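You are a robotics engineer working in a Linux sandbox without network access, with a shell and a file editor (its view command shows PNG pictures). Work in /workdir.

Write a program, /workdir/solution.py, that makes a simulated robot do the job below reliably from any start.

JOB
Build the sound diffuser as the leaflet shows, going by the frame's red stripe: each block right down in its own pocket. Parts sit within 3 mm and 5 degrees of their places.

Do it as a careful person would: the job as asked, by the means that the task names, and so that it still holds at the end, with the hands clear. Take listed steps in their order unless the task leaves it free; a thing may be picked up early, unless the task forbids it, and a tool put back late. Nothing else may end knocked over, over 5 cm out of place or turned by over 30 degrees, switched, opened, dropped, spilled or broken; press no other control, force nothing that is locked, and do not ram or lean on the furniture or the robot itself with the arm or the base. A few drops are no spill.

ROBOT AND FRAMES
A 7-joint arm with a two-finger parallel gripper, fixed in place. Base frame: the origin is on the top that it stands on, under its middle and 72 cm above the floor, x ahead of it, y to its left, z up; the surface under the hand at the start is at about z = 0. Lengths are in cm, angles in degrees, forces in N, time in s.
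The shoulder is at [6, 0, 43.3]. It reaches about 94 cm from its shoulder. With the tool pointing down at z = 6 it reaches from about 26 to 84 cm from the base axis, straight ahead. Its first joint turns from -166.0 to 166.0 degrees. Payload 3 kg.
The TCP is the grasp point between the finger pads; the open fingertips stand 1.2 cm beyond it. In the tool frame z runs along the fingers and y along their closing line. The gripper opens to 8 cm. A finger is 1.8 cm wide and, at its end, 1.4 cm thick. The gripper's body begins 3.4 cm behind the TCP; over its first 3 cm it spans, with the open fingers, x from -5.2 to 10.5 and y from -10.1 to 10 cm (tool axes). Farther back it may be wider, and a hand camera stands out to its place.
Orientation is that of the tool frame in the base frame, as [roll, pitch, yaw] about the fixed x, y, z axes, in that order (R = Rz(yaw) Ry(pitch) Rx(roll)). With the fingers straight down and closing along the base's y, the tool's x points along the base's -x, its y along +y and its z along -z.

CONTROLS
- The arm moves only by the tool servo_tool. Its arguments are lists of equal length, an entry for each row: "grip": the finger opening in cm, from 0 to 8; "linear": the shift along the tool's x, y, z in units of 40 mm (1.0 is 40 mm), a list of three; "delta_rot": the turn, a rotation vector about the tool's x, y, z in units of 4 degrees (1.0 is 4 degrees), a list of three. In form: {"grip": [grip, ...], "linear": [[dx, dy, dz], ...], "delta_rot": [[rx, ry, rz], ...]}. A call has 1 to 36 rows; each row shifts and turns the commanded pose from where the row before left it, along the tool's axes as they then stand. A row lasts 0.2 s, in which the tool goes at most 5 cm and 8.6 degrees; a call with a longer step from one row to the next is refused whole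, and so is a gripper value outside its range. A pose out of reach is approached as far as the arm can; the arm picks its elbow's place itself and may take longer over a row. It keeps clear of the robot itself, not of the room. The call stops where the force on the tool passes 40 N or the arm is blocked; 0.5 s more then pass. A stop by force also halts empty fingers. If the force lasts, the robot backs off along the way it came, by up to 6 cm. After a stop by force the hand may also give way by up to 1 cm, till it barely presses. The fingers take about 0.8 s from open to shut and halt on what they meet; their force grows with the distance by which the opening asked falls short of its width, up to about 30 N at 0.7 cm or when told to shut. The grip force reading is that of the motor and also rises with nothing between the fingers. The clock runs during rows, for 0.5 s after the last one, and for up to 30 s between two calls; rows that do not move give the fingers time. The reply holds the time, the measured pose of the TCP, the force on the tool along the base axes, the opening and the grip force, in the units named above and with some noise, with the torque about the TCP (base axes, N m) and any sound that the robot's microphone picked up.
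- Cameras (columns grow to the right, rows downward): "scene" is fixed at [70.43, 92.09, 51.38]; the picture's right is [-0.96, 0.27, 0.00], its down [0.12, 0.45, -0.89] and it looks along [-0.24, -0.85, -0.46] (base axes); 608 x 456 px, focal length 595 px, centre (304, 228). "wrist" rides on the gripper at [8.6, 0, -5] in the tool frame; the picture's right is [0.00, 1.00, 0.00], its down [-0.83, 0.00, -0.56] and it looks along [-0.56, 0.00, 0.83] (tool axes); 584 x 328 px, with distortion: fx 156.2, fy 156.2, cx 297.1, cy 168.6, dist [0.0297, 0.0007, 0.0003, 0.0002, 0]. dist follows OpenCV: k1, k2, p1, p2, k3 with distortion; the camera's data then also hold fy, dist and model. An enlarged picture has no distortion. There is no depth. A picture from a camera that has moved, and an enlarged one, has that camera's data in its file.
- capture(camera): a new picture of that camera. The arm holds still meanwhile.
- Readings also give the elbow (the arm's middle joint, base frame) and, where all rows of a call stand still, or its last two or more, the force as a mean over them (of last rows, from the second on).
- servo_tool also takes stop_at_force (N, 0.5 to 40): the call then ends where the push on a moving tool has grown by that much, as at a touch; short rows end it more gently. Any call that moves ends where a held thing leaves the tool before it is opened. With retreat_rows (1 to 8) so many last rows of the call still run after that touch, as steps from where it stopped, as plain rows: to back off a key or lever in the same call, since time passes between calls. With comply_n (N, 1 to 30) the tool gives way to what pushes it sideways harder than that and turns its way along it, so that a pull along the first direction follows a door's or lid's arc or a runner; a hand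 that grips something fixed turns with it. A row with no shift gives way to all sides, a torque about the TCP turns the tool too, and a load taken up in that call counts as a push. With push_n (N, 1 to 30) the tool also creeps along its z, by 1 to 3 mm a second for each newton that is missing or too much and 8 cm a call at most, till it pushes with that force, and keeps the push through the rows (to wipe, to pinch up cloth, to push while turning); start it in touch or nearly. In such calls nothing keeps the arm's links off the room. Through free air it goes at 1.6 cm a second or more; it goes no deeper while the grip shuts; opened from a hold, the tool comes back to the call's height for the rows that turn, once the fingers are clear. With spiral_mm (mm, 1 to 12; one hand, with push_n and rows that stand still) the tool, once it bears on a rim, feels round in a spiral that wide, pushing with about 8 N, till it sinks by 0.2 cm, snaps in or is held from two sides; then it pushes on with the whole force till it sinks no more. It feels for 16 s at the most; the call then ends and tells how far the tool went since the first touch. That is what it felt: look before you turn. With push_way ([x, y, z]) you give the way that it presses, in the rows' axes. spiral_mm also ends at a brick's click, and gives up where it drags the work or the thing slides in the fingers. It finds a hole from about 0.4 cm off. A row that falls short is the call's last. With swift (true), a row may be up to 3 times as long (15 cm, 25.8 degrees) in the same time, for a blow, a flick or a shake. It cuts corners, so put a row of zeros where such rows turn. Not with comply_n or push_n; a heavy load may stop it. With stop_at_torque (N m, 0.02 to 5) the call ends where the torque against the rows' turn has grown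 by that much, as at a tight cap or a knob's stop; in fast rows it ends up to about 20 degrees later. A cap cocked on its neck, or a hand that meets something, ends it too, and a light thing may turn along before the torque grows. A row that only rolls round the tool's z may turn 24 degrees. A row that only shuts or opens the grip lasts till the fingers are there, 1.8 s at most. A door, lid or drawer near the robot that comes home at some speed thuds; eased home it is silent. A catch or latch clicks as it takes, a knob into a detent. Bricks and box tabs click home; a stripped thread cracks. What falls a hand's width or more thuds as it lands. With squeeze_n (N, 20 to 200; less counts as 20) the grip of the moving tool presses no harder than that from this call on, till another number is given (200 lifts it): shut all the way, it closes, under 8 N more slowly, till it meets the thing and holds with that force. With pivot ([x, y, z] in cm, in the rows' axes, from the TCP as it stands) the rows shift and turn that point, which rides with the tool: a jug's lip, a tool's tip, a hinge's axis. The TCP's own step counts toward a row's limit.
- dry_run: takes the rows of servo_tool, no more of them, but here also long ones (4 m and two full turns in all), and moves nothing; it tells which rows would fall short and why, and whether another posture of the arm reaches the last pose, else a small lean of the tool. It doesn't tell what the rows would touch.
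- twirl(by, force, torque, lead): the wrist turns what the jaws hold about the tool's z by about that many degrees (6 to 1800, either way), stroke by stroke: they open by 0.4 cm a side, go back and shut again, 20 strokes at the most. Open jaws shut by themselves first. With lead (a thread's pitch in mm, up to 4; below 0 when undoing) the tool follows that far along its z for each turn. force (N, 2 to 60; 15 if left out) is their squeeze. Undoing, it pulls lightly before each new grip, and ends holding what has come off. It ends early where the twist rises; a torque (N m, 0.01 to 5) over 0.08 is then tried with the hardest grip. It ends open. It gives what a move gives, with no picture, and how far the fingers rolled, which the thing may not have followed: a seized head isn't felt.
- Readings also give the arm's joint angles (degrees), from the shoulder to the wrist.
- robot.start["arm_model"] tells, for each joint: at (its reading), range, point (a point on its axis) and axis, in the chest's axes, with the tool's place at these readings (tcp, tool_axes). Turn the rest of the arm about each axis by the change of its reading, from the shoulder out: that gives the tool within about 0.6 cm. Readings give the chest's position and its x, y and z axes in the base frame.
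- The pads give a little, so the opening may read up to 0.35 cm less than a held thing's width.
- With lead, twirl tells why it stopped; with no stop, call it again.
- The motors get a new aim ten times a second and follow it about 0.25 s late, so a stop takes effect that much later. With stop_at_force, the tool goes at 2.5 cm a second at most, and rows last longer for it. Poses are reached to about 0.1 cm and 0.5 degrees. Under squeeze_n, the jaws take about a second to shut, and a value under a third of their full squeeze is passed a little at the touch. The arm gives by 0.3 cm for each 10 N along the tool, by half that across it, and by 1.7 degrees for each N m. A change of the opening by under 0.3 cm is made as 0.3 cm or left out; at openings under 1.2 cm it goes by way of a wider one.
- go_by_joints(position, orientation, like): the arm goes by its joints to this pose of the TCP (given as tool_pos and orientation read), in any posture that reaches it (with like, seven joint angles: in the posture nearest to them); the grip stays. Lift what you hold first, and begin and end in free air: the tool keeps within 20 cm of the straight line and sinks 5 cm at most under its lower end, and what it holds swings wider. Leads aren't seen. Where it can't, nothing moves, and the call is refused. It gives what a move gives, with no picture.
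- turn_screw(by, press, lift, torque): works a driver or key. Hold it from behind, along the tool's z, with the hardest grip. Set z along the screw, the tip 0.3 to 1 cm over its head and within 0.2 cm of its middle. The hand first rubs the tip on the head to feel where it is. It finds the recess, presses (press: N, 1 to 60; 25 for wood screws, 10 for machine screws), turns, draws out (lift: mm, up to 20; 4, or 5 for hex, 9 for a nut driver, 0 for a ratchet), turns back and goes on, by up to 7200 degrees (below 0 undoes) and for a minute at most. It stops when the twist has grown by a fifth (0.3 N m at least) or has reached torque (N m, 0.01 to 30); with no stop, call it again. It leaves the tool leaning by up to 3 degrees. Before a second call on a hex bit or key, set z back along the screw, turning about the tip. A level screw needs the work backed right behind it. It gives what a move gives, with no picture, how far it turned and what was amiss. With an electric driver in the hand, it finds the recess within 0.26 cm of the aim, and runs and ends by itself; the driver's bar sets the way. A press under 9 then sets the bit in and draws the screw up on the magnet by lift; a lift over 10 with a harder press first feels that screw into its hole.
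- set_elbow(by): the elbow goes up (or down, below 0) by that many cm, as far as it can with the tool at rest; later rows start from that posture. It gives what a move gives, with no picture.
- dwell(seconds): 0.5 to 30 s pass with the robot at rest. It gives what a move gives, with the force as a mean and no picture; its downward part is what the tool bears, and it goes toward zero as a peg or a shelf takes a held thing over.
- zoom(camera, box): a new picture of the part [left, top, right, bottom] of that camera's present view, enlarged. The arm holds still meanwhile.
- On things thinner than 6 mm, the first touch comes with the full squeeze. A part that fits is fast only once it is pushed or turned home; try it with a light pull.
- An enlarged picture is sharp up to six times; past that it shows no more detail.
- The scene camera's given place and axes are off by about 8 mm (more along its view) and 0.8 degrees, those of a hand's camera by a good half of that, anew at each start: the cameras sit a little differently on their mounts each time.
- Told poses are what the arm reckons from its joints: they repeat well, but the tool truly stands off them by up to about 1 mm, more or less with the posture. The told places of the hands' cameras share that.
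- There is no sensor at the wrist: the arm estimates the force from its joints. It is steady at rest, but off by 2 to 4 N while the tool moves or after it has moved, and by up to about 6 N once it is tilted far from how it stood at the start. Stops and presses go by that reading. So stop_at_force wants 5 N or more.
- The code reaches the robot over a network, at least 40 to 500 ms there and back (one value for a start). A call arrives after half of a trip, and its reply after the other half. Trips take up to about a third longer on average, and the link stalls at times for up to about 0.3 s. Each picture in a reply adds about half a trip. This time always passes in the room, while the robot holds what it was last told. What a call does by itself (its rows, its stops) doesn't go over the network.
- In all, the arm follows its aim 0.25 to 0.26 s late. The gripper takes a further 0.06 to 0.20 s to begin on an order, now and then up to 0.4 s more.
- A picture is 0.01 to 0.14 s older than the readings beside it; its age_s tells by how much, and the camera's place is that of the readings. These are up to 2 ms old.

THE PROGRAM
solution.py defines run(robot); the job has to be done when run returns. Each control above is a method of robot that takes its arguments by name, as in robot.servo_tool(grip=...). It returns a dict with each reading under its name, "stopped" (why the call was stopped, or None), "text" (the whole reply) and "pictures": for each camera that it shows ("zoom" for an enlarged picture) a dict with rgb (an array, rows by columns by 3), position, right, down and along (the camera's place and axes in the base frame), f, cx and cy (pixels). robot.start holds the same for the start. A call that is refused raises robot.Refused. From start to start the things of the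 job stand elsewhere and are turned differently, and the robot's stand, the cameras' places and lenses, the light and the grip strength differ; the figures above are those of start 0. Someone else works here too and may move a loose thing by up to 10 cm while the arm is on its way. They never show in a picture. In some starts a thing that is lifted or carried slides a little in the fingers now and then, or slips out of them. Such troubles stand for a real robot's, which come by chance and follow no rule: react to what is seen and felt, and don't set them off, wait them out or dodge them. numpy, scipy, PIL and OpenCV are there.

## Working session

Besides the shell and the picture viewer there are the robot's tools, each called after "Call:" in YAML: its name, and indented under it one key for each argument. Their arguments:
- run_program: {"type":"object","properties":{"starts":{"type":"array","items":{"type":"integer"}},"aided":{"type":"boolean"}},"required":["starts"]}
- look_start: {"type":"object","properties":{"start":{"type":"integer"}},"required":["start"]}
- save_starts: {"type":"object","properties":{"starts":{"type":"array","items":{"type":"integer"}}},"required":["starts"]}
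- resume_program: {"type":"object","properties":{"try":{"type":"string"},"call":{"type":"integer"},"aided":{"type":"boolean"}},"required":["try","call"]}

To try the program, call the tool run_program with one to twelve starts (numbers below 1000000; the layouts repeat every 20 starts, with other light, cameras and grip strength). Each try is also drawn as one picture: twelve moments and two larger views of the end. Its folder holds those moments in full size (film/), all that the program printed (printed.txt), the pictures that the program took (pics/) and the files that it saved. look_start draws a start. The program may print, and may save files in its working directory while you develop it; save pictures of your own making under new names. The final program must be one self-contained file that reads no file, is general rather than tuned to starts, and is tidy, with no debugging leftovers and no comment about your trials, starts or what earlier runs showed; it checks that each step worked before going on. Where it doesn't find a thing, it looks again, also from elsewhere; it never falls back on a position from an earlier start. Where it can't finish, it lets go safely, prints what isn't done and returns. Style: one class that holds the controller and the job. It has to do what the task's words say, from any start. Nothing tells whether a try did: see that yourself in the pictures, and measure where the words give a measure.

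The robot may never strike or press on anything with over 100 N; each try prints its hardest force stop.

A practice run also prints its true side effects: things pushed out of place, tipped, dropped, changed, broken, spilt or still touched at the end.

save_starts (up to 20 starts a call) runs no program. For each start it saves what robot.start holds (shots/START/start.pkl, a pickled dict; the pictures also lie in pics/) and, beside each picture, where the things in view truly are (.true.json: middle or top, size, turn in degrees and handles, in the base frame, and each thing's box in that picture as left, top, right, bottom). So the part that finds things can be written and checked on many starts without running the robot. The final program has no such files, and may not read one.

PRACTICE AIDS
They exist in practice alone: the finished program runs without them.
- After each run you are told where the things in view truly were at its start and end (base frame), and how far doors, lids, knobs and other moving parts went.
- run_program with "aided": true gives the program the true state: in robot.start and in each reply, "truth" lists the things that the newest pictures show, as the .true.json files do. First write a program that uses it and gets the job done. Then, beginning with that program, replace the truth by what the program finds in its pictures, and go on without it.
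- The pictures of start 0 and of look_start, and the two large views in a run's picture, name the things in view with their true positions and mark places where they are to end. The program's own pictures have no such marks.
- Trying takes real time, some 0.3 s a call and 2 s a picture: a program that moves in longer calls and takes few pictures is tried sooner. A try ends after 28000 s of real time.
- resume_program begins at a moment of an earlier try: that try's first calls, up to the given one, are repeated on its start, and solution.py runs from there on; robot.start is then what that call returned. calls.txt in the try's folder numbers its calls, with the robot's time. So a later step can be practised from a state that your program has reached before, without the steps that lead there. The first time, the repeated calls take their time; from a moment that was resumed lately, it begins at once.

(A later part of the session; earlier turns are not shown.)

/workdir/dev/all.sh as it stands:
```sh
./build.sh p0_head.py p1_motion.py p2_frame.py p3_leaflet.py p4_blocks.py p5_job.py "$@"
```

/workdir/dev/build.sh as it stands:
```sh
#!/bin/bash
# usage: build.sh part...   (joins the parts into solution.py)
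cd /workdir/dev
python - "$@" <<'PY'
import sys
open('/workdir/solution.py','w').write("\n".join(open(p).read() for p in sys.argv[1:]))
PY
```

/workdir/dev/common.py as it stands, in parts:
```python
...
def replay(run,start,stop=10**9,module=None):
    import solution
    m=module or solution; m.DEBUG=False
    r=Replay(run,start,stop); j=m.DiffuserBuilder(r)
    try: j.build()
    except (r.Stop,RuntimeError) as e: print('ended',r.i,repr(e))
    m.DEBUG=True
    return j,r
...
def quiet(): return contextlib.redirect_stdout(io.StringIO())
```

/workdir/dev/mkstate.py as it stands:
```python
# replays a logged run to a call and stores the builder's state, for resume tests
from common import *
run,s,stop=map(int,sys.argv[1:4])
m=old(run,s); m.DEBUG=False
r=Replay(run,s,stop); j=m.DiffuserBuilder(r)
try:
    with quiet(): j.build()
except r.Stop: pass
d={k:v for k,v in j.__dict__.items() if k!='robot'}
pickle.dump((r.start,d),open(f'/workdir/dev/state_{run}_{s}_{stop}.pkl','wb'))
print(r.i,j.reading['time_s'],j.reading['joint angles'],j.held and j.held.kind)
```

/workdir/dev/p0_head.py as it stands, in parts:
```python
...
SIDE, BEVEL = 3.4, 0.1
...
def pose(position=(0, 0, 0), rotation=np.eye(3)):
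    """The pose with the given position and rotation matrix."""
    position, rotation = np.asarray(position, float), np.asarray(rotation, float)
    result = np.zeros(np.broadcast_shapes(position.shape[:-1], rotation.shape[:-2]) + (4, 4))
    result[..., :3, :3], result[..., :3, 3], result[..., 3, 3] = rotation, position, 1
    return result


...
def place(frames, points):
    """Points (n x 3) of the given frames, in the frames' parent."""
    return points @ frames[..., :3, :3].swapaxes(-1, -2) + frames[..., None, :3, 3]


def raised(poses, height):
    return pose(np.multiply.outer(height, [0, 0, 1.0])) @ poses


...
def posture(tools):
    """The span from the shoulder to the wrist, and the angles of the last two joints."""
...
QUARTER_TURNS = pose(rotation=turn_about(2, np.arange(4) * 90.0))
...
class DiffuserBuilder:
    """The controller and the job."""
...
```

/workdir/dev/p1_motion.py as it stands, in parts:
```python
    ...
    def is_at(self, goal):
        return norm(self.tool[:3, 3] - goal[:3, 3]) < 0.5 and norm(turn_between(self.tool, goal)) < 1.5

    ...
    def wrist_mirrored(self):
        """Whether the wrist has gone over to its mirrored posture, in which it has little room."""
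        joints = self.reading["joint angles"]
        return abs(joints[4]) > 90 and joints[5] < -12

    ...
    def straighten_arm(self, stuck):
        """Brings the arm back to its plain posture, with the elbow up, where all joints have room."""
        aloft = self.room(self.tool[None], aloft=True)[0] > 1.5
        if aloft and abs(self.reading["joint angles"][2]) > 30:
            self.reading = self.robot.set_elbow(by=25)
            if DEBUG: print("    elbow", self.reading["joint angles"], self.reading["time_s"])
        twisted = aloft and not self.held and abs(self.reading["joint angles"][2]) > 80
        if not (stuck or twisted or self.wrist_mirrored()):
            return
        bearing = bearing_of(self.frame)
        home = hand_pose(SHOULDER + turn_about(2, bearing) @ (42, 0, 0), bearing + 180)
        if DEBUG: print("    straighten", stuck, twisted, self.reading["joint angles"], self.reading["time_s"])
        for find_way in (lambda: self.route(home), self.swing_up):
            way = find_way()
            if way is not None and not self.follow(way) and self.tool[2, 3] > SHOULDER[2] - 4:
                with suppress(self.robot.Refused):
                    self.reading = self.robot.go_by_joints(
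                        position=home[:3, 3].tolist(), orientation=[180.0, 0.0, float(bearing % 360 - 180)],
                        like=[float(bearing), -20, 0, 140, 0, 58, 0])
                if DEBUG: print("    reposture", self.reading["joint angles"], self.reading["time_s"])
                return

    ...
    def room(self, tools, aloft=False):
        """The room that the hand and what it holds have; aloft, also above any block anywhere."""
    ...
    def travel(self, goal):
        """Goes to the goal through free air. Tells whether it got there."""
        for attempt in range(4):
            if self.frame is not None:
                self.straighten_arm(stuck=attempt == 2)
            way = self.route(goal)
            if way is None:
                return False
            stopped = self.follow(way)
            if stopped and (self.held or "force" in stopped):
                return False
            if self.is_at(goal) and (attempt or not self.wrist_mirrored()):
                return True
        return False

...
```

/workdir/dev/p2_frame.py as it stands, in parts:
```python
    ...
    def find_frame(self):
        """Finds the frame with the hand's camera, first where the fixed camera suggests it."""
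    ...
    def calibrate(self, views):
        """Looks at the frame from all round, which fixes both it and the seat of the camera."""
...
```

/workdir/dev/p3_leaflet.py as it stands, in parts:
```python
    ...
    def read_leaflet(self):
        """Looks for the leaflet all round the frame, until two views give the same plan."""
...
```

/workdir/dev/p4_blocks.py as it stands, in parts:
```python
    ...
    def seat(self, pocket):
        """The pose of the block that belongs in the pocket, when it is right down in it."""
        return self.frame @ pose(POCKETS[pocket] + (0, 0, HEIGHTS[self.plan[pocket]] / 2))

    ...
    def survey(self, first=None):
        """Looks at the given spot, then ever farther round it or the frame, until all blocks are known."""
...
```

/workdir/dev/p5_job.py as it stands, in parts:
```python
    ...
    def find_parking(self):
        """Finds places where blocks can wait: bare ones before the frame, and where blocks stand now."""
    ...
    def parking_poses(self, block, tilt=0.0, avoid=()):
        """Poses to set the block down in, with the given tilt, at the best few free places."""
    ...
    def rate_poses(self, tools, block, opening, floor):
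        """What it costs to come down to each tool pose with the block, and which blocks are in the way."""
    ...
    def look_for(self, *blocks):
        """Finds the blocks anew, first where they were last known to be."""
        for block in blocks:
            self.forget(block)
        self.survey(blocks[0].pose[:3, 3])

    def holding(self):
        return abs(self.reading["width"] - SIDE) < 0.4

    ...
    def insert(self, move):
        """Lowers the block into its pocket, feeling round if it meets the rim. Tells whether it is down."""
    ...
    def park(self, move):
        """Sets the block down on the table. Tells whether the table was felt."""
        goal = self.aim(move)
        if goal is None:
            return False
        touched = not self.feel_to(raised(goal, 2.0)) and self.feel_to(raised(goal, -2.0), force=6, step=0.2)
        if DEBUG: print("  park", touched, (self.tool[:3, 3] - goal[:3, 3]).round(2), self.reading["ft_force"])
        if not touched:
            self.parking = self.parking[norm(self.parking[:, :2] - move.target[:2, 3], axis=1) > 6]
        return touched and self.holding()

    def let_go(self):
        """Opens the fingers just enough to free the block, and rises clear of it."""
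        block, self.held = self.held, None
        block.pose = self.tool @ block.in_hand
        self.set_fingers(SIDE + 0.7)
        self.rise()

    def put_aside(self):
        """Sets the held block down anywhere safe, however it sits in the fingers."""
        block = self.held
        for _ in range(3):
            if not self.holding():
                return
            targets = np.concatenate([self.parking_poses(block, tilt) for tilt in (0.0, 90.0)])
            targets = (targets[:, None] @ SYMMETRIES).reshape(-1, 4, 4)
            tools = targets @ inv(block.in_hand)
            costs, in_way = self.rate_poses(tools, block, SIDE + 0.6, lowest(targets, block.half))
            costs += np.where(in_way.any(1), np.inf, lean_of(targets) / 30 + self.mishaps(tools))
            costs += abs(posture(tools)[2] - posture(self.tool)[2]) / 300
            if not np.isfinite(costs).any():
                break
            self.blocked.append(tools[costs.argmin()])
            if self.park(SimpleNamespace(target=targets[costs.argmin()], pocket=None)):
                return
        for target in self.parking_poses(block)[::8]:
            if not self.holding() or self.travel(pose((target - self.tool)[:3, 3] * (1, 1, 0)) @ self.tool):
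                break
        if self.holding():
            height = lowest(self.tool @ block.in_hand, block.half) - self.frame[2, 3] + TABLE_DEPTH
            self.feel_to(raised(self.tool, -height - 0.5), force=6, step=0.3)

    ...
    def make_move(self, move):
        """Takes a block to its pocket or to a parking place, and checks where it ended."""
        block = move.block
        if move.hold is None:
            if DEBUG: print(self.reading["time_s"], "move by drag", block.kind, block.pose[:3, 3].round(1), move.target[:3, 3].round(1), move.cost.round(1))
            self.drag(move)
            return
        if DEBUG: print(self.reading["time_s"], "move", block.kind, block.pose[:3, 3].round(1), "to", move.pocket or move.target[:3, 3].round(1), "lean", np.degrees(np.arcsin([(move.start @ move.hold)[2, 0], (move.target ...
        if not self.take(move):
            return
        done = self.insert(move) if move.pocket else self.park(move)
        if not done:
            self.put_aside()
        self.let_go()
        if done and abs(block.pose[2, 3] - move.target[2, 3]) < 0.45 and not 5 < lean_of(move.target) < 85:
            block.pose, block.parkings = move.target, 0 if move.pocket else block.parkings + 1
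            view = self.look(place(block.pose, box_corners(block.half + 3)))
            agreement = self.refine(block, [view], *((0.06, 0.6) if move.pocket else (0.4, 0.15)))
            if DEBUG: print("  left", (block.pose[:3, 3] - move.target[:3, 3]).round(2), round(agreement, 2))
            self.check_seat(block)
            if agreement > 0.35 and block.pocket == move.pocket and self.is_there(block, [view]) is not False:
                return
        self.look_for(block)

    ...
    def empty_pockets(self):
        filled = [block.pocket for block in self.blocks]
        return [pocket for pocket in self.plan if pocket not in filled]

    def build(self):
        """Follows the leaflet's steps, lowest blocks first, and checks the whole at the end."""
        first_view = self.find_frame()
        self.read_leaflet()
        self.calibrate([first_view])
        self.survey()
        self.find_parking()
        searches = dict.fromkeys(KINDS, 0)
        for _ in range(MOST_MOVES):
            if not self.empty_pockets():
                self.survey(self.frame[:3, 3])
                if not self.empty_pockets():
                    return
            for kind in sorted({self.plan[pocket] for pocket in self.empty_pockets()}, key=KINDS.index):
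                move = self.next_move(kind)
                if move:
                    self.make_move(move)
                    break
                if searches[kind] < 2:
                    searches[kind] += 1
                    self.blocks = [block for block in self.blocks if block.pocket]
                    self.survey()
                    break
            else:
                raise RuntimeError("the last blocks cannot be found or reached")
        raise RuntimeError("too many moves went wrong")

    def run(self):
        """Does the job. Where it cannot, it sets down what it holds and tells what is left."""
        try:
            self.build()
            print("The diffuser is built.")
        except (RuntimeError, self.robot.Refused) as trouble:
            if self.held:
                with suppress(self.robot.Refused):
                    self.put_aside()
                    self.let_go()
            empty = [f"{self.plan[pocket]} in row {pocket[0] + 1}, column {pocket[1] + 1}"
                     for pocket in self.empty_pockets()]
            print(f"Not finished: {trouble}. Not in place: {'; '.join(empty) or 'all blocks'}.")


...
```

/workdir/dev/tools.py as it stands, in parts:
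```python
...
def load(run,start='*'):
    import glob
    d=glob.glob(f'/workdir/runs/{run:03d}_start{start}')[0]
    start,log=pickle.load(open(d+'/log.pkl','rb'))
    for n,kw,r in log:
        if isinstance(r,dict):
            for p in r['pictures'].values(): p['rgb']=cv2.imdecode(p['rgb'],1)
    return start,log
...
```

```bash
cd /workdir/dev; python - <<'E'
def sub(f,a,b,n=1):
    s=open(f).read(); assert s.count(a)==1,(f,a,s.count(a))
    open(f,'w').write(s.replace(a,b))
sub('p5_job.py','''    def build(self):
        """Follows the leaflet's steps, lowest blocks first, and checks the whole at the end."""
        first_view = self.find_frame()
        self.read_leaflet()
        self.calibrate([first_view])
        self.survey()
        self.find_parking()
        searches''','''    def prepare(self):
        """Finds the frame, the plan, the blocks and places to set blocks aside."""
        first_view = self.find_frame()
        self.read_leaflet()
        self.calibrate([first_view])
        self.survey()
        self.find_parking()

    def build(self):
        """Follows the leaflet's steps, lowest blocks first, and checks the whole at the end."""
        searches''')
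sub('p5_job.py','''            self.build()
''','''            self.prepare()
            self.build()
''')
sub('common.py','''    try: j.build()
''','''    try:
        if hasattr(j,'prepare'): j.prepare()
        j.build()
''')
sub('mkstate.py','with quiet(): j.build()','with quiet(): getattr(j,"prepare",int)(); j.build()')
E
cat > t_resume.py <<'E'


def _prepare(self):
    import pickle
    start, state = pickle.load(open(STATE, "rb"))
    now = self.robot.start
    self.robot.start = start
    self.__dict__.update(state)
    self.reading = now
    print("resumed", now["joint angles"])
    if self.held:
        block = self.held
        pocket = [p for p in self.empty_pockets() if self.plan[p] == block.kind][0]
        targets = self.seat(pocket) @ QUARTER_TURNS
        costs, in_way = self.rate_poses(targets @ inv(block.in_hand), block, SIDE + 0.6, 2.1)
        move = SimpleNamespace(block=block, pocket=pocket, target=targets[(costs + 100 * in_way.any(1)).argmin()])
        print("insert", self.insert(move))
        self.let_go()
        self.look_for(block)


DiffuserBuilder.prepare = _prepare
E
echo 'STATE = "/workdir/dev/state_17_42_464.pkl"' > t_state.py; ./all.sh t_state.py t_resume.py rec.py; python -c "import sys; sys.path.insert(0,'/workdir'); import solution"
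```

```text
(no output)
```

Call:
resume_program:
  try: "017_start42"
  call: 464

```text
start 42: the program ran to its end; ended at 2025 s after 335 calls; force stops 0; side effects: none; picture: runs/018_start42/film.png
truly, at the start (base frame, cm): teal diffuser block middle [79.3, 22.5, 4.5], turned -140.0 degrees; cream diffuser block middle [44.3, -3.0, 2.5], turned -133.0 degrees; brown diffuser block middle [69.7, 32.1, 5.5], turned -137.0 degrees; orange diffuser block middle [79.3, 32.1, 3.5], turned -130.0 degrees; teal diffuser block middle [69.7, 41.7, 4.5], turned -134.0 degrees; orange diffuser block middle [34.6, -3.0, 3.5], turned -138.0 degrees; brown diffuser block middle [40.7, -12.5, 5.5], turned -20.0 degrees; teal diffuser block middle [44.3, 6.6, 4.5], turned -135.0 degrees; cream diffuser block middle [34.6, 6.6, 2.5], turned -139.0 degrees; brown diffuser block middle [74.5, 46.5, 5.5], turned -132.0 degrees; cream diffuser block middle [74.5, 36.9, 2.5], turned -136.0 degrees; teal diffuser block middle [49.1, 1.8, 4.5], turned -140.0 degrees; cream diffuser block middle [39.5, 11.5, 2.5], turned -133.0 degrees; orange diffuser block middle [29.8, 1.8, 3.5], turned -137.0 degrees; cream diffuser block middle [74.5, 27.3, 2.5], turned -130.0 degrees; orange diffuser block middle [64.9, 36.9, 3.5], turned -134.0 degrees
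truly, at the end (base frame, cm): teal diffuser block middle [66.9, 20.9, 5.4], turned 45.0 degrees; cream diffuser block middle [64.0, 18.0, 3.4], turned -135.0 degrees; brown diffuser block middle [52.7, 23.7, 6.4], turned -135.0 degrees; orange diffuser block middle [49.9, 20.9, 4.4], turned -135.0 degrees; teal diffuser block middle [55.5, 20.8, 5.4], turned 45.0 degrees; orange diffuser block middle [49.9, 15.2, 4.4], turned 134.0 degrees; brown diffuser block middle [61.3, 26.5, 6.4], turned 45.0 degrees; teal diffuser block middle [55.6, 9.5, 5.4], turned -135.0 degrees; cream diffuser block middle [52.7, 18.0, 3.4], turned -134.0 degrees; brown diffuser block middle [61.2, 20.9, 6.4], turned 135.0 degrees; cream diffuser block middle [58.4, 29.3, 3.4], turned -135.0 degrees; teal diffuser block middle [55.5, 15.2, 5.4], turned -135.0 degrees; cream diffuser block middle [58.4, 23.7, 3.4], turned -135.0 degrees; orange diffuser block middle [55.6, 26.5, 4.4], turned -45.0 degrees; cream diffuser block middle [52.8, 12.4, 3.4], turned -135.0 degrees; orange diffuser block middle [64.0, 23.7, 4.4], turned -135.0 degrees
20 moves, 6 slips, 8 inserts; The diffuser is built.
```

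```bash
cd /workdir/dev; cut -c1-175 ../runs/018_start42/debug.txt | grep -v -E "^  (refined|down False|frame|guess)" | head -130
```

```text
resumed [8.7, 30.4, 18.2, 118.5, 163.4, -32.8, -174.0]
    straighten False False [8.7, 30.4, 18.2, 118.5, 163.4, -32.8, -174.0] 1209.5
    reposture [-87.9, 7.4, 115.0, 119.7, 163.1, -32.7, -173.7] 1214.4
    elbow [-87.9, 7.4, 115.0, 119.7, 163.1, -32.7, -173.7] 1217.5
    straighten False False [-87.9, 7.4, 115.0, 119.7, 163.1, -32.7, -173.7] 1217.5
    reposture [-87.7, 7.2, 114.8, 119.9, 163.2, -32.9, -173.2] 1219.0
    elbow [-87.6, 7.6, 114.8, 120.2, 163.0, -32.8, -173.5] 1222.2
    straighten True False [-87.6, 7.6, 114.8, 120.2, 163.0, -32.8, -173.5] 1222.2
    reposture [-87.7, 7.8, 115.0, 120.0, 162.7, -33.1, -173.3] 1223.9
    elbow [-88.0, 7.9, 115.5, 120.4, 162.3, -32.9, -172.7] 1227.0
    straighten False False [-88.0, 7.9, 115.5, 120.4, 162.3, -32.9, -172.7] 1227.0
    reposture [-90.6, 7.7, 117.8, 120.3, 163.2, -33.0, -173.7] 1228.6
insert False
    elbow [-90.0, 7.7, 117.0, 120.6, 163.6, -32.6, -174.5] 1234.1
    straighten False True [-90.0, 7.7, 117.0, 120.6, 163.6, -32.6, -174.5] 1234.1
    reposture [20.0, -22.2, 0.8, 141.6, 0.2, 60.6, -0.2] 1241.7
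  there? cream [52.7 18.1  3.4] 0.48 1.19
  there? teal [55.6 20.9  5.4] 0.37 2.25
  gone teal [55.6 20.9  5.4]
  found teal [56.12 21.63  5.71] 57.0
  there? orange [49.9 15.2  4.4] 0.44 0.81
  found teal [19.31  5.6   1.77] 90.0
1316.7 move teal [56.1 21.6  5.7] to [57.6 44.3  3.3] lean [ 12. -45.] cost 8.3
  !! 57 servo_tool stopped in row 25: the held thing left the tool; the commanded pose is now the measured one [] [58.31, 41.2, 19.91] [-17.0, 64.0, 57.7, 96.3, -15.1, 49.0, -
    elbow [12.4, 44.0, 21.0, 95.4, 31.5, 52.8, -119.0] 1342.2
  found teal [47.87 60.56  1.85] 90.0
1355.3 move teal [47.9 60.6  1.8] to [57.6 44.3  3.3] lean [-30.  60.] cost 8.1
  in hand [ 0.03 -0.03  0.01] [ 0.1  0.2 -0.1] [0.99 0.99]
  park True [ 0.04 -0.02  0.07] [0.9, -0.7, -1.1]
  left [ 0.02 -0.04 -0.06] 1.0
1394.5 move teal [57.6 44.3  3.3] to (2, 2) lean [-0. -0.] cost 0.4
  !! 84 servo_tool stopped in row 4: the held thing left the tool; the commanded pose is now the measured one [] [57.73, 44.29, 11.58] [51.0, 50.0, -11.6, 93.2, 14.1, 37.8, -1
  found teal [57.75 44.48  3.34] 0.0
1428.0 move teal [57.7 44.5  3.3] to (2, 2) lean [-0. -0.] cost 0.3
  in hand [-0. -0. -0.] [ 0.4 -0.   0.2] [0.85 0.85]
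  insert [ 0.06 -0.03  0.03] [2.6, -1.3, 0.3] [-0.04, 0.34, 0.22] True
  left [ 0.01 -0.01 -0.05] 1.0
1460.4 move teal [19.3  5.6  1.8] to [39.4 11.6  4.6] lean [ 53. -37.] cost 8.3
  in hand [-0.03 -0.03 -0.02] [-0.2 -0.2 -0.1] [0.99 0.99]
  park True [ 0.04 -0.05 -0.03] [5.0, -0.1, -0.4]
  left [ 0.01  0.01 -0.07] 1.0
1497.7 move teal [39.4 11.6  4.5] to (3, 4) lean [-0. -0.] cost 1.5
    elbow [21.8, 17.2, -13.5, 145.2, 43.4, 52.0, -164.8] 1500.5
  in hand [-0.01 -0.01  0.04] [ 0.2 -0.5 -0. ] [0.99 0.99]
  insert [-0.01 -0.03  0.05] [3.1, -1.0, -0.6] [-0.14, 0.1, 0.17] True
  left [ 0.01 -0.01  0.01] 1.0
1526.9 move brown [50.6 37.3  4.3] to (0, 2) lean [-0. -0.] cost 0.1
  !! 138 servo_tool stopped in row 5: the held thing left the tool; the commanded pose is now the measured one [] [50.48, 37.22, 15.09] [67.1, 35.9, -25.9, 118.5, 29.2, 31.8, 
    elbow [78.8, 15.2, -35.5, 134.5, 15.8, 34.1, -59.2] 1548.9
  there? orange [55.5 26.5  4.4] 0.48 1.56
  found brown [51.33 44.07  1.79] 90.0
1557.5 move brown [40.6 38.6  4.3] to (3, 2) lean [-0. -0.] cost 0.1
  in hand [-0.03 -0.02  0.03] [ 0.1 -0.4 -0.1] [0.99 0.99]
  insert [-0.01 -0.03  0.02] [2.2, -0.5, -0.5] [0.03, 0.2, 0.28] True
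  left [-0.01 -0.03  0.01] 1.0
1589.8 move brown [39.4 26.   4.3] to (2, 0) lean [-0. -0.] cost 0.2
  in hand [ 0.01 -0.02  0.07] [ 0.  -0.3 -0.1] [0.96 0.96]
  insert [ 0.04 -0.    0.03] [1.2, -1.3, 2.2] [-0.13, 0.06, 0.34] True
  left [ 0.01 -0.02 -0.02] 0.95
1620.5 move brown [74.6 46.6  5.5] to [46.3 33.   4.3] lean [-20. -20.] cost 6.9
  in hand [-0.1  -0.02 -0.19] [ 0.   0.6 -0.1] [0.87 0.87]
  !! 181 servo_tool stopped in row 5: the held thing left the tool; the commanded pose is now the measured one [] [46.34, 32.88, 17.61] [51.8, 22.0, -10.6, 134.3, 63.1, 21.0, 
  park False [ 0.07  0.02 10.09] [3.3, 0.4, 2.2]
  found brown [42.03 26.55  1.82] 90.0
1658.3 move brown [51.3 44.1  1.8] to [40.7 38.6  4.3] lean [ 30. -60.] cost 8.0
  in hand [-0.07 -0.07 -0.13] [-0.4 -0.3 -0.1] [0.97 0.97]
  park True [ 0.05  0.02 -0.  ] [3.0, -2.5, -1.6]
  left [ 0.    0.01 -0.02] 1.0
1697.8 move brown [40.7 38.6  4.3] to (0, 2) lean [ 0. -0.] cost 0.0
  in hand [-0.01 -0.02  0.05] [ 0.  -0.4 -0.1] [0.99 0.99]
  insert [-0.01 -0.01  0.05] [5.2, -0.8, 1.1] [-0.2, 0.43, 0.31] True
  left [-0.01 -0.    0.02] 0.96
1730.3 move brown [52.8 23.7  6.4] to [54.8 41.5  4.3] lean [-0. -0.] cost 5.0
  in hand [-0.09 -0.01  0.03] [ 0.1 -0.4 -0. ] [0.98 0.98]
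  park True [ 0.02 -0.01  0.03] [1.9, -2.2, -0.9]
  left [ 0.04  0.02 -0.02] 1.0
1758.0 move orange [55.6 26.6  4.4] to [53.4 51.4  2.3] lean [10. 10.] cost 6.6
  !! 233 servo_tool stopped in row 18: the held thing left the tool; the commanded pose is now the measured one [] [53.22, 51.32, 14.71] [61.2, 49.6, -14.4, 89.1, 1.3, 43.1, -
  found orange [52.92 51.69  2.31] 0.0
1790.8 move brown [42.  26.6  1.8] to [33.6 20.2  4.3] lean [ 45. -45.] cost 8.5
  in hand [-0.07 -0.04  0.03] [ 0.   0.  -0.1] [0.95 0.95]
  park True [ 0.05 -0.05  0.04] [3.3, 0.5, -0.3]
  left [ 0.08 -0.02  0.03] 1.0
1828.8 move orange [52.9 51.7  2.3] to (3, 1) lean [10. 10.] cost 1.6
  !! 260 servo_tool stopped in row 5: the held thing left the tool; the commanded pose is now the measured one [] [52.82, 51.53, 11.52] [76.9, 59.2, -33.3, 86.7, 27.3, 44.4, -
    elbow [56.3, 49.7, -8.2, 88.9, -5.2, 42.7, -80.6] 1849.7
  found orange [50.1  57.34  1.73] 90.0
1862.3 move orange [50.1 57.3  1.7] to [40.7 27.3  2.6] lean [-15.  62.] cost 10.1
  in hand [-0.03 -0.02 -0.11] [0.  0.1 0.1] [0.98 0.98]
  park True [-0.02 -0.03  0.  ] [1.4, -0.5, 0.2]
    elbow [76.3, -8.6, -37.5, 160.7, -12.6, 26.8, -39.8] 1905.0
    elbow [59.4, 18.2, -26.4, 128.3, 13.8, 36.2, -67.2] 1910.5
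  found orange [40.6  27.85  2.36] 0.0
1915.0 move orange [40.6 27.8  2.4] to (3, 1) lean [10. 10.] cost 1.8
  in hand [-0.02 -0.03 -0.01] [-0.   0.1 -0.1] [0.99 0.99]
  insert [ 0.03 -0.02  0.75] [2.2, -2.4, -0.1] [0.03, 0.12, 0.19] True
  !! 299 servo_tool stopped in row 10: it sank and bears again, or is held from two sides; the commanded pose is now the measured one [] [55.59, 26.48, 6.1] [43.4, 44.2, -13.0
  spiral [-0.02 -0.02 -0.01] [-0.    0.03  0.01] stopped in row 10: it sank and bears again, or is held from two sides; the commanded pose is now the measured one
  left [-0.02  0.01 -0.1 ] 1.0
1950.4 move brown [54.8 41.5  4.5] to (3, 2) lean [-0. -0.] cost 0.0
  in hand [-0.08 -0.02 -0.1 ] [-0.1 -0.5 -0.1] [0.98 0.98]
  insert [-0.04 -0.    0.03] [2.6, -3.2, 0.8] [0.11, 0.16, 0.39] True
  left [-0.02 -0.01  0.04] 0.94
1978.7 move brown [33.7 20.2  4.4] to (1, 1) lean [10. 10.] cost 0.5
  in hand [-0.04 -0.02 -0.03] [ 0.1 -0.4 -0. ] [0.77 0.77]
  insert [ 0.04  0.03 -0.02] [1.6, -1.3, -1.3] [-0.07, -0.18, 0.26] True
  left [0.02 0.01 0.02] 0.87
    elbow [39.6, 16.3, -25.3, 130.8, 11.9, 34.6, -24.8] 2016.2
The diffuser is built.
```

View /workdir/runs/018_start42/film.png

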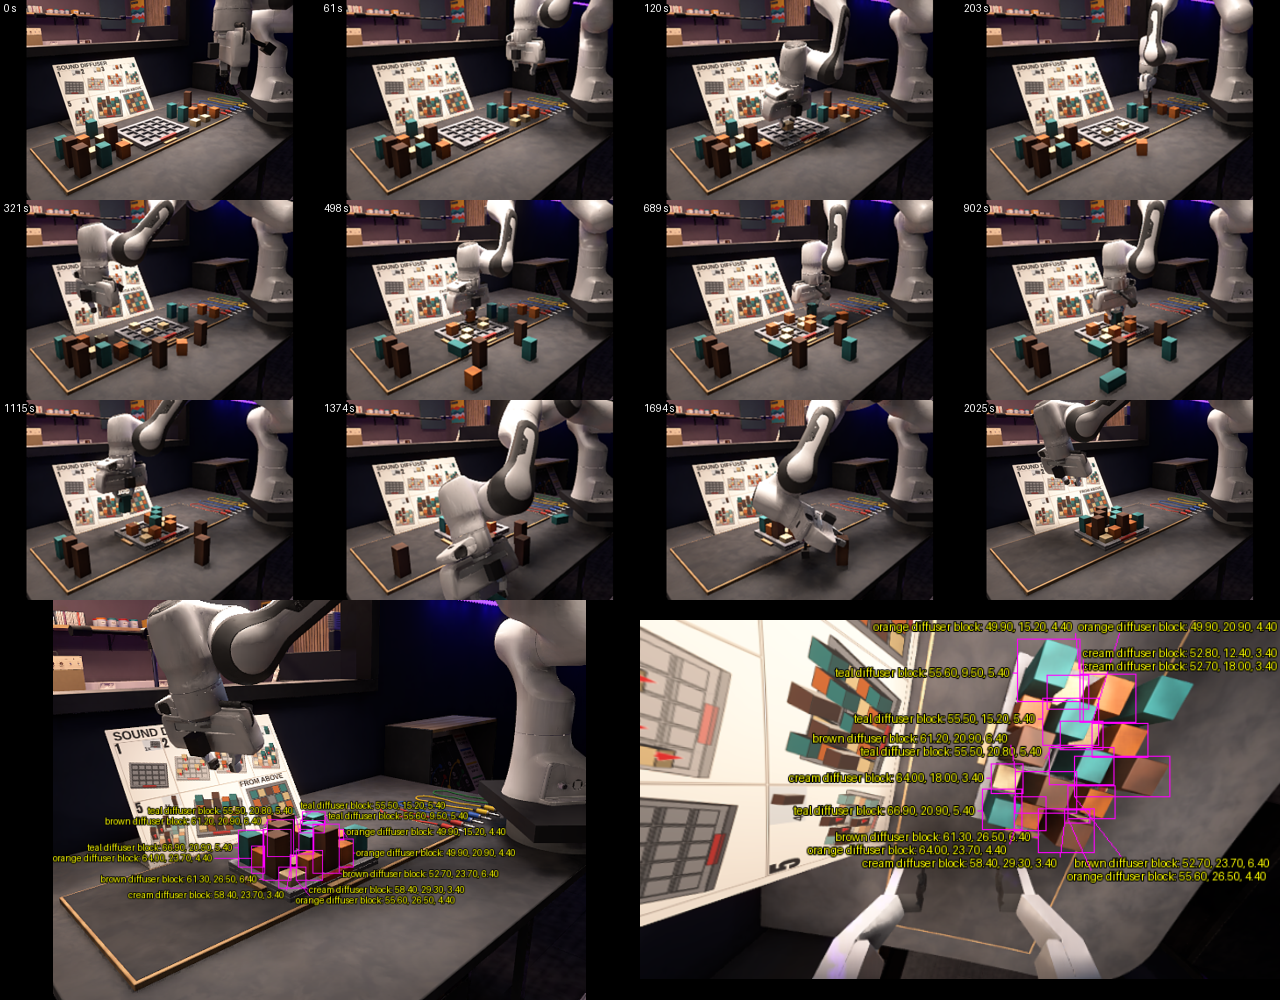

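```bash
cd /workdir/dev; python - <<'E'
import pickle
st,log=pickle.load(open('/workdir/runs/018_start42/log.pkl','rb'))
for i,(n,k,r) in enumerate(log[:26]):
    if isinstance(r,str): print(i,n,k,r)
    else: print(i,n,r.get('time_s'),r.get('tool_pos'),r.get('orientation'),r.get('joint angles'),len(k.get('grip',[])),[l[:110] for l in r['text'].splitlines() if 'out of' in l])
E
```

```text
0 servo_tool 1210.5 [44.56, 16.06, 18.95] [-179.8, 1.1, -147.6] [8.4, 29.0, 18.6, 119.3, 163.4, -33.0, -173.8] 20 ['out of reach, approached as far as the arm can: row 1 (row 1: joint 5, 6 at its end (1 is at the shoulder); sh']
1 servo_tool 1214.4 [51.11, 17.12, 43.31] [-173.9, 31.1, -147.4] [-87.9, 7.4, 115.0, 119.7, 163.1, -32.7, -173.7] 14 []
2 go_by_joints {'position': [45.2328801898673, 14.992701958203464, 43.3], 'orientation': [180.0, 0.0, -159.0858260266316], 'like': [20.914173973368417, -20, 0, 140, 0, 58, 0]} it found no way there; nothing moved
3 servo_tool 1216.3 [51.11, 17.12, 43.31] [-173.9, 31.1, -147.4] [-87.9, 7.4, 115.0, 119.7, 163.1, -32.7, -173.7] 26 ['out of reach, approached as far as the arm can: row 3 (row 3: joint 5, 6 at its end (1 is at the shoulder); sh']
4 set_elbow 1217.5 [51.11, 17.12, 43.31] [-173.9, 31.1, -147.4] [-87.9, 7.4, 115.0, 119.7, 163.1, -32.7, -173.7] 0 ['out of reach, approached as far as the arm can: row 1']
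5 servo_tool 1219.0 [50.92, 17.07, 43.12] [-174.2, 30.7, -148.1] [-87.7, 7.2, 114.8, 119.9, 163.2, -32.9, -173.2] 12 ['out of reach, approached as far as the arm can: row 3 (row 3: joint 5, 6 at its end (1 is at the shoulder); sh']
6 go_by_joints {'position': [45.2328801898673, 14.992701958203464, 43.3], 'orientation': [180.0, 0.0, -159.0858260266316], 'like': [20.914173973368417, -20, 0, 140, 0, 58, 0]} it found no way there; nothing moved
7 servo_tool 1221.0 [50.81, 17.06, 43.02] [-174.2, 30.7, -147.6] [-87.6, 7.6, 114.8, 120.2, 163.0, -32.8, -173.5] 26 ['out of reach, approached as far as the arm can: row 3 (row 3: joint 5, 6 at its end (1 is at the shoulder); sh']
8 set_elbow 1222.2 [50.82, 17.06, 43.02] [-174.2, 30.7, -147.6] [-87.6, 7.6, 114.8, 120.2, 163.0, -32.8, -173.5] 0 ['out of reach, approached as far as the arm can: row 1']
9 servo_tool 1223.9 [50.8, 17.09, 43.18] [-174.2, 30.7, -147.6] [-87.7, 7.8, 115.0, 120.0, 162.7, -33.1, -173.3] 12 ['out of reach, approached as far as the arm can: row 3 (row 3: joint 5, 6 at its end (1 is at the shoulder); sh']
10 go_by_joints {'position': [45.2328801898673, 14.992701958203464, 43.3], 'orientation': [180.0, 0.0, -159.0858260266316], 'like': [20.914173973368417, -20, 0, 140, 0, 58, 0]} it found no way there; nothing moved
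11 servo_tool 1225.8 [50.69, 17.06, 43.07] [-174.2, 30.7, -147.6] [-88.0, 7.9, 115.5, 120.4, 162.3, -32.9, -172.7] 26 ['out of reach, approached as far as the arm can: row 3 (row 3: joint 5, 6 at its end (1 is at the shoulder); sh']
12 set_elbow 1227.0 [50.69, 17.08, 43.07] [-174.2, 30.7, -147.6] [-88.0, 7.9, 115.5, 120.4, 162.3, -32.9, -172.7] 0 ['out of reach, approached as far as the arm can: row 1']
13 servo_tool 1228.6 [50.61, 17.06, 43.19] [-174.2, 30.7, -147.6] [-90.6, 7.7, 117.8, 120.3, 163.2, -33.0, -173.7] 12 ['out of reach, approached as far as the arm can: row 3 (row 3: joint 5, 6 at its end (1 is at the shoulder); sh']
14 go_by_joints {'position': [45.2328801898673, 14.992701958203464, 43.3], 'orientation': [180.0, 0.0, -159.0858260266316], 'like': [20.914173973368417, -20, 0, 140, 0, 58, 0]} it found no way there; nothing moved
15 servo_tool 1230.5 [50.59, 17.05, 42.98] [-174.2, 30.7, -147.0] [-89.9, 7.7, 117.0, 120.6, 163.6, -32.6, -174.5] 26 ['out of reach, approached as far as the arm can: row 3 (row 3: joint 5, 6 at its end (1 is at the shoulder); sh']
16 servo_tool 1231.8 [50.6, 17.03, 42.99] [-174.2, 30.7, -147.1] [-90.0, 7.7, 117.0, 120.6, 163.6, -32.6, -174.5] 1 []
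17 servo_tool 1232.9 [50.6, 17.03, 42.99] [-174.2, 30.7, -147.1] [-90.0, 7.7, 117.0, 120.6, 163.6, -32.6, -174.5] 1 []
18 set_elbow 1234.1 [50.6, 17.03, 42.99] [-174.2, 30.7, -147.1] [-90.0, 7.7, 117.0, 120.6, 163.6, -32.6, -174.5] 0 ['out of reach, approached as far as the arm can: row 1']
19 servo_tool 1235.6 [50.52, 17.02, 43.26] [-174.2, 30.7, -147.1] [-90.3, 8.2, 117.6, 120.5, 162.9, -33.1, -173.9] 12 ['out of reach, approached as far as the arm can: row 3 (row 3: joint 5, 6 at its end (1 is at the shoulder); sh']
20 go_by_joints 1241.7 [45.25, 14.93, 43.28] [-179.9, 0.0, -159.2] [20.0, -22.2, 0.8, 141.6, 0.2, 60.6, -0.2] 0 []
21 servo_tool 1246.2 [52.83, 10.74, 24.1] [179.9, -0.1, -149.8] [17.4, 7.8, -4.4, 141.2, 1.3, 31.2, -18.2] 18 []
22 zoom None None None None 0 []
23 servo_tool 1250.8 [50.95, 32.06, 21.4] [-180.0, -19.9, -150.0] [30.9, 28.6, 4.4, 109.9, -0.4, 61.4, 5.5] 15 []
24 zoom None None None None 0 []
25 servo_tool 1255.1 [66.37, 16.54, 21.43] [-180.0, -20.1, -120.3] [19.9, 37.3, -1.5, 95.6, -13.7, 63.2, -33.1] 14 []
```

```bash
cd /workdir/dev; python - <<'E'
def sub(f,a,b,n=1):
    s=open(f).read(); assert s.count(a)==1,(f,a,s.count(a))
    open(f,'w').write(s.replace(a,b))
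P1,P5='p1_motion.py','p5_job.py'
sub(P1,'''        """Brings the arm back to its plain posture, with the elbow up, where all joints have room."""
''','''        """Brings the elbow up and, with an empty hand, the arm back to its plain posture."""
''')
sub(P1,'''        twisted = aloft and not self.held and abs(self.reading["joint angles"][2]) > 80
        if not (stuck or twisted or self.wrist_mirrored()):
            return
''','''        twisted = aloft and abs(self.reading["joint angles"][2]) > 80
        if self.held or not (stuck or twisted or self.wrist_mirrored()):
            return
''')
sub(P1,'if self.is_at(goal) and (attempt or not self.wrist_mirrored()):','if self.is_at(goal) and (attempt or self.held or not self.wrist_mirrored()):')
sub(P5,'''        for target in self.parking_poses(block)[::8]:
            if not self.holding() or self.travel(pose((target - self.tool)[:3, 3] * (1, 1, 0)) @ self.tool):
                break
''','''        # Failing that, it goes back where it came from, or down as it is over a free place.
        goals = [raised(block.pose @ inv(block.in_hand), 2.0)]
        goals += [pose((target - self.tool)[:3, 3] * (1, 1, 0)) @ self.tool
                  for target in self.parking_poses(block)[::8]]
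        for goal in goals:
            if not self.holding() or self.room(goal[None])[0] > 0 and self.travel(goal):
                break
''')
sub(P5,'''        if not touched:
            self.parking =''','''        if not touched and self.holding():
            self.parking =''')
sub('t_resume.py','''        print("insert", self.insert(move))
''','''        done = self.insert(move)
        print("insert", done)
        if not done: self.put_aside()
        print("let go at", self.reading["tool_pos"], self.reading["orientation"], self.reading["stopped"])
''')
E
printf 'STATE = "/workdir/dev/state_17_42_464.pkl"\nMOST_MOVES = 1\n' > t_state.py; ./all.sh t_state.py t_resume.py rec.py; python -c "import sys; sys.path.insert(0,'/workdir'); import solution"
```

```text
(no output)
```

Call:
resume_program:
  try: "017_start42"
  call: 464

```text
start 42: the program ran to its end; ended at 1304 s after 42 calls; force stops 0; side effects: none; picture: runs/019_start42/film.png
truly, at the start (base frame, cm): teal diffuser block middle [79.3, 22.5, 4.5], turned -140.0 degrees; cream diffuser block middle [44.3, -3.0, 2.5], turned -133.0 degrees; brown diffuser block middle [69.7, 32.1, 5.5], turned -137.0 degrees; orange diffuser block middle [79.3, 32.1, 3.5], turned -130.0 degrees; teal diffuser block middle [69.7, 41.7, 4.5], turned -134.0 degrees; orange diffuser block middle [34.6, -3.0, 3.5], turned -138.0 degrees; brown diffuser block middle [40.7, -12.5, 5.5], turned -20.0 degrees; teal diffuser block middle [44.3, 6.6, 4.5], turned -135.0 degrees; cream diffuser block middle [34.6, 6.6, 2.5], turned -139.0 degrees; brown diffuser block middle [74.5, 46.5, 5.5], turned -132.0 degrees; cream diffuser block middle [74.5, 36.9, 2.5], turned -136.0 degrees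; teal diffuser block middle [49.1, 1.8, 4.5], turned -140.0 degrees; cream diffuser block middle [39.5, 11.5, 2.5], turned -133.0 degrees; orange diffuser block middle [29.8, 1.8, 3.5], turned -137.0 degrees; cream diffuser block middle [74.5, 27.3, 2.5], turned -130.0 degrees; orange diffuser block middle [64.9, 36.9, 3.5], turned -134.0 degrees
truly, at the end (base frame, cm): teal diffuser block middle [66.9, 20.9, 5.4], turned 45.0 degrees; cream diffuser block middle [64.0, 18.0, 3.4], turned -135.0 degrees; brown diffuser block middle [40.6, 38.5, 4.3], turned -135.0 degrees; orange diffuser block middle [49.9, 20.9, 4.4], turned -135.0 degrees; teal diffuser block middle [55.6, 20.9, 5.4], turned -135.0 degrees; orange diffuser block middle [49.8, 15.2, 4.4], turned 135.0 degrees; brown diffuser block middle [39.3, 25.9, 4.3], turned 45.0 degrees; teal diffuser block middle [55.6, 9.5, 5.4], turned -135.0 degrees; cream diffuser block middle [52.7, 18.0, 3.4], turned -135.0 degrees; brown diffuser block middle [74.5, 46.5, 5.5], turned -132.0 degrees; cream diffuser block middle [58.4, 29.3, 3.4], turned -135.0 degrees; teal diffuser block middle [55.5, 15.2, 5.4], turned -135.0 degrees; cream diffuser block middle [58.4, 23.7, 3.4], turned -135.0 degrees; orange diffuser block middle [55.6, 26.5, 4.4], turned 135.0 degrees; cream diffuser block middle [52.7, 12.4, 3.4], turned -135.0 degrees; orange diffuser block middle [64.0, 23.7, 4.4], turned -135.0 degrees
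1 moves, 0 slips, 1 inserts; Not finished: too many moves went wrong. Not in place: brown in row 1, column 3; brown in row 2, column 2; brown in row 3, column 1; brown in row 4, column 3.
```

```bash
cd /workdir/dev; d=$(ls -d ../runs/*_start42 | tail -1); echo $d; cut -c1-175 $d/debug.txt | head -60; cut -c1-60 $d/calls.txt | tail -3
```

```text
../runs/019_start42
resumed [8.7, 30.4, 18.2, 118.5, 163.4, -32.8, -174.0]
insert False
let go at [39.41, 11.68, 7.29] [179.6, 0.3, -180.0] stopped in row 9: the force on the tool changed by as much as was asked; the commanded pose now lies on the row's line, as 
    straighten False False [-0.5, 30.1, 27.1, 133.0, 145.2, -23.1, -124.1] 1242.4
    reposture [20.0, -22.2, 0.7, 141.6, 0.6, 60.6, -0.7] 1257.8
  guess teal 0.96 [39.47 11.79  4.52] 0.0 0.95 1.34
  found teal [39.47 11.79  4.52] 0.0
1271.6 move teal [39.5 11.8  4.5] to (3, 4) lean [-0. -0.] cost 1.6
  refined [-0.03 -0.03 -0.01] 0.93 []
  down False [-0.03  0.   -0.04] [0.  0.1 0. ]
  in hand [ 0.   -0.01  0.04] [ 0.2 -0.5  0.1] [0.96 0.96]
  frame [56.97 19.51] -134.86 0.92
  insert [ 0.01 -0.    0.03] [2.1, -1.6, -0.4] [0.07, -0.08, -0.01] True
  left [ 0.01 -0.01  0.  ] 1.0
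Not finished: too many moves went wrong. Not in place: brown in row 1, column 3; brown in row 2, column 2; brown in row 3, column 1; brown in row 4, column 3.
504 1301.2 s servo_tool
505 1302.7 s servo_tool
506 1303.1 s zoom
```

```bash
cd /workdir/dev; printf 'STATE = "/workdir/dev/state_17_42_458.pkl"\nMOST_MOVES = 1\n' > t_state.py; ./all.sh t_state.py t_resume.py rec.py
```

```text
(no output)
```

Call:
resume_program:
  try: "017_start42"
  call: 457

```text
start 42: the program ran to its end; ended at 1245 s after 17 calls; force stops 0; side effects: none; picture: runs/020_start42/film.png
truly, at the start (base frame, cm): teal diffuser block middle [79.3, 22.5, 4.5], turned -140.0 degrees; cream diffuser block middle [44.3, -3.0, 2.5], turned -133.0 degrees; brown diffuser block middle [69.7, 32.1, 5.5], turned -137.0 degrees; orange diffuser block middle [79.3, 32.1, 3.5], turned -130.0 degrees; teal diffuser block middle [69.7, 41.7, 4.5], turned -134.0 degrees; orange diffuser block middle [34.6, -3.0, 3.5], turned -138.0 degrees; brown diffuser block middle [40.7, -12.5, 5.5], turned -20.0 degrees; teal diffuser block middle [44.3, 6.6, 4.5], turned -135.0 degrees; cream diffuser block middle [34.6, 6.6, 2.5], turned -139.0 degrees; brown diffuser block middle [74.5, 46.5, 5.5], turned -132.0 degrees; cream diffuser block middle [74.5, 36.9, 2.5], turned -136.0 degrees; teal diffuser block middle [49.1, 1.8, 4.5], turned -140.0 degrees; cream diffuser block middle [39.5, 11.5, 2.5], turned -133.0 degrees; orange diffuser block middle [29.8, 1.8, 3.5], turned -137.0 degrees; cream diffuser block middle [74.5, 27.3, 2.5], turned -130.0 degrees; orange diffuser block middle [64.9, 36.9, 3.5], turned -134.0 degrees
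truly, at the end (base frame, cm): teal diffuser block middle [66.9, 20.9, 5.4], turned 45.0 degrees; cream diffuser block middle [64.0, 18.0, 3.4], turned -135.0 degrees; brown diffuser block middle [40.6, 38.5, 4.3], turned -135.0 degrees; orange diffuser block middle [49.9, 20.9, 4.4], turned -135.0 degrees; teal diffuser block middle [55.6, 20.9, 5.4], turned -135.0 degrees; orange diffuser block middle [49.8, 15.2, 4.4], turned 135.0 degrees; brown diffuser block middle [39.3, 25.9, 4.3], turned 45.0 degrees; teal diffuser block middle [55.6, 9.5, 5.4], turned -135.0 degrees; cream diffuser block middle [52.7, 18.0, 3.4], turned -135.0 degrees; brown diffuser block middle [74.5, 46.5, 5.5], turned -132.0 degrees; cream diffuser block middle [58.4, 29.3, 3.4], turned -135.0 degrees; teal diffuser block middle [55.5, 15.2, 5.4], turned -135.0 degrees; cream diffuser block middle [58.4, 23.7, 3.4], turned -135.0 degrees; orange diffuser block middle [55.6, 26.5, 4.4], turned 135.0 degrees; cream diffuser block middle [52.7, 12.4, 3.4], turned -135.0 degrees; orange diffuser block middle [64.0, 23.7, 4.4], turned -135.0 degrees
1 moves, 0 slips, 1 inserts; Not finished: too many moves went wrong. Not in place: brown in row 1, column 3; brown in row 2, column 2; brown in row 3, column 1; brown in row 4, column 3.
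```

```bash
cd /workdir/dev; d=$(ls -d ../runs/*_start42 | tail -1); echo $d; cut -c1-175 $d/debug.txt | head -60
```

```text
../runs/020_start42
resumed [-2.5, 9.9, 7.6, 156.6, 81.2, 44.1, -161.2]
1191.5 move teal [39.5 11.6  4.5] to (3, 4) lean [-0. -0.] cost 1.6
    straighten False False [-1.0, 31.5, 28.2, 132.8, 142.0, -23.7, -121.5] 1198.1
    reposture [20.1, -22.1, 0.6, 141.6, 0.5, 60.6, -0.5] 1215.4
  refined [-0.    0.07 -0.01] 0.93 []
  down False [-0.01  0.03  0.1 ] [-0.3 -0.   0. ]
  in hand [-0.05 -0.   -0.01] [ 0.3  0.2 -0. ] [0.82 0.82]
  frame [56.97 19.53] -134.91 0.97
  insert [0.05 0.03 0.04] [2.7, -1.9, 2.6] [-0.02, 0.18, 0.09] True
  left [ 0.03 -0.04 -0.04] 0.85
Not finished: too many moves went wrong. Not in place: brown in row 1, column 3; brown in row 2, column 2; brown in row 3, column 1; brown in row 4, column 3.
```

```bash
cd /workdir/dev && cat final.sh all.sh && ./final.sh; python lint.py | grep -v undefined; wc /workdir/solution.py
```

```text
#!/bin/bash
# joins the parts and leaves out the DEBUG lines
cd /workdir/dev; ./all.sh
python - <<'PY'
s=open('/workdir/solution.py').read()
s="".join(l for l in s.splitlines(True) if 'DEBUG' not in l)
open('/workdir/solution.py','w').write(s.rstrip()+"\n")
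PY
./build.sh p0_head.py p1_motion.py p2_frame.py p3_leaflet.py p4_blocks.py p5_job.py "$@"
unused top run
no doc __init__
no doc measure
 1529  9473 82818 /workdir/solution.py
```

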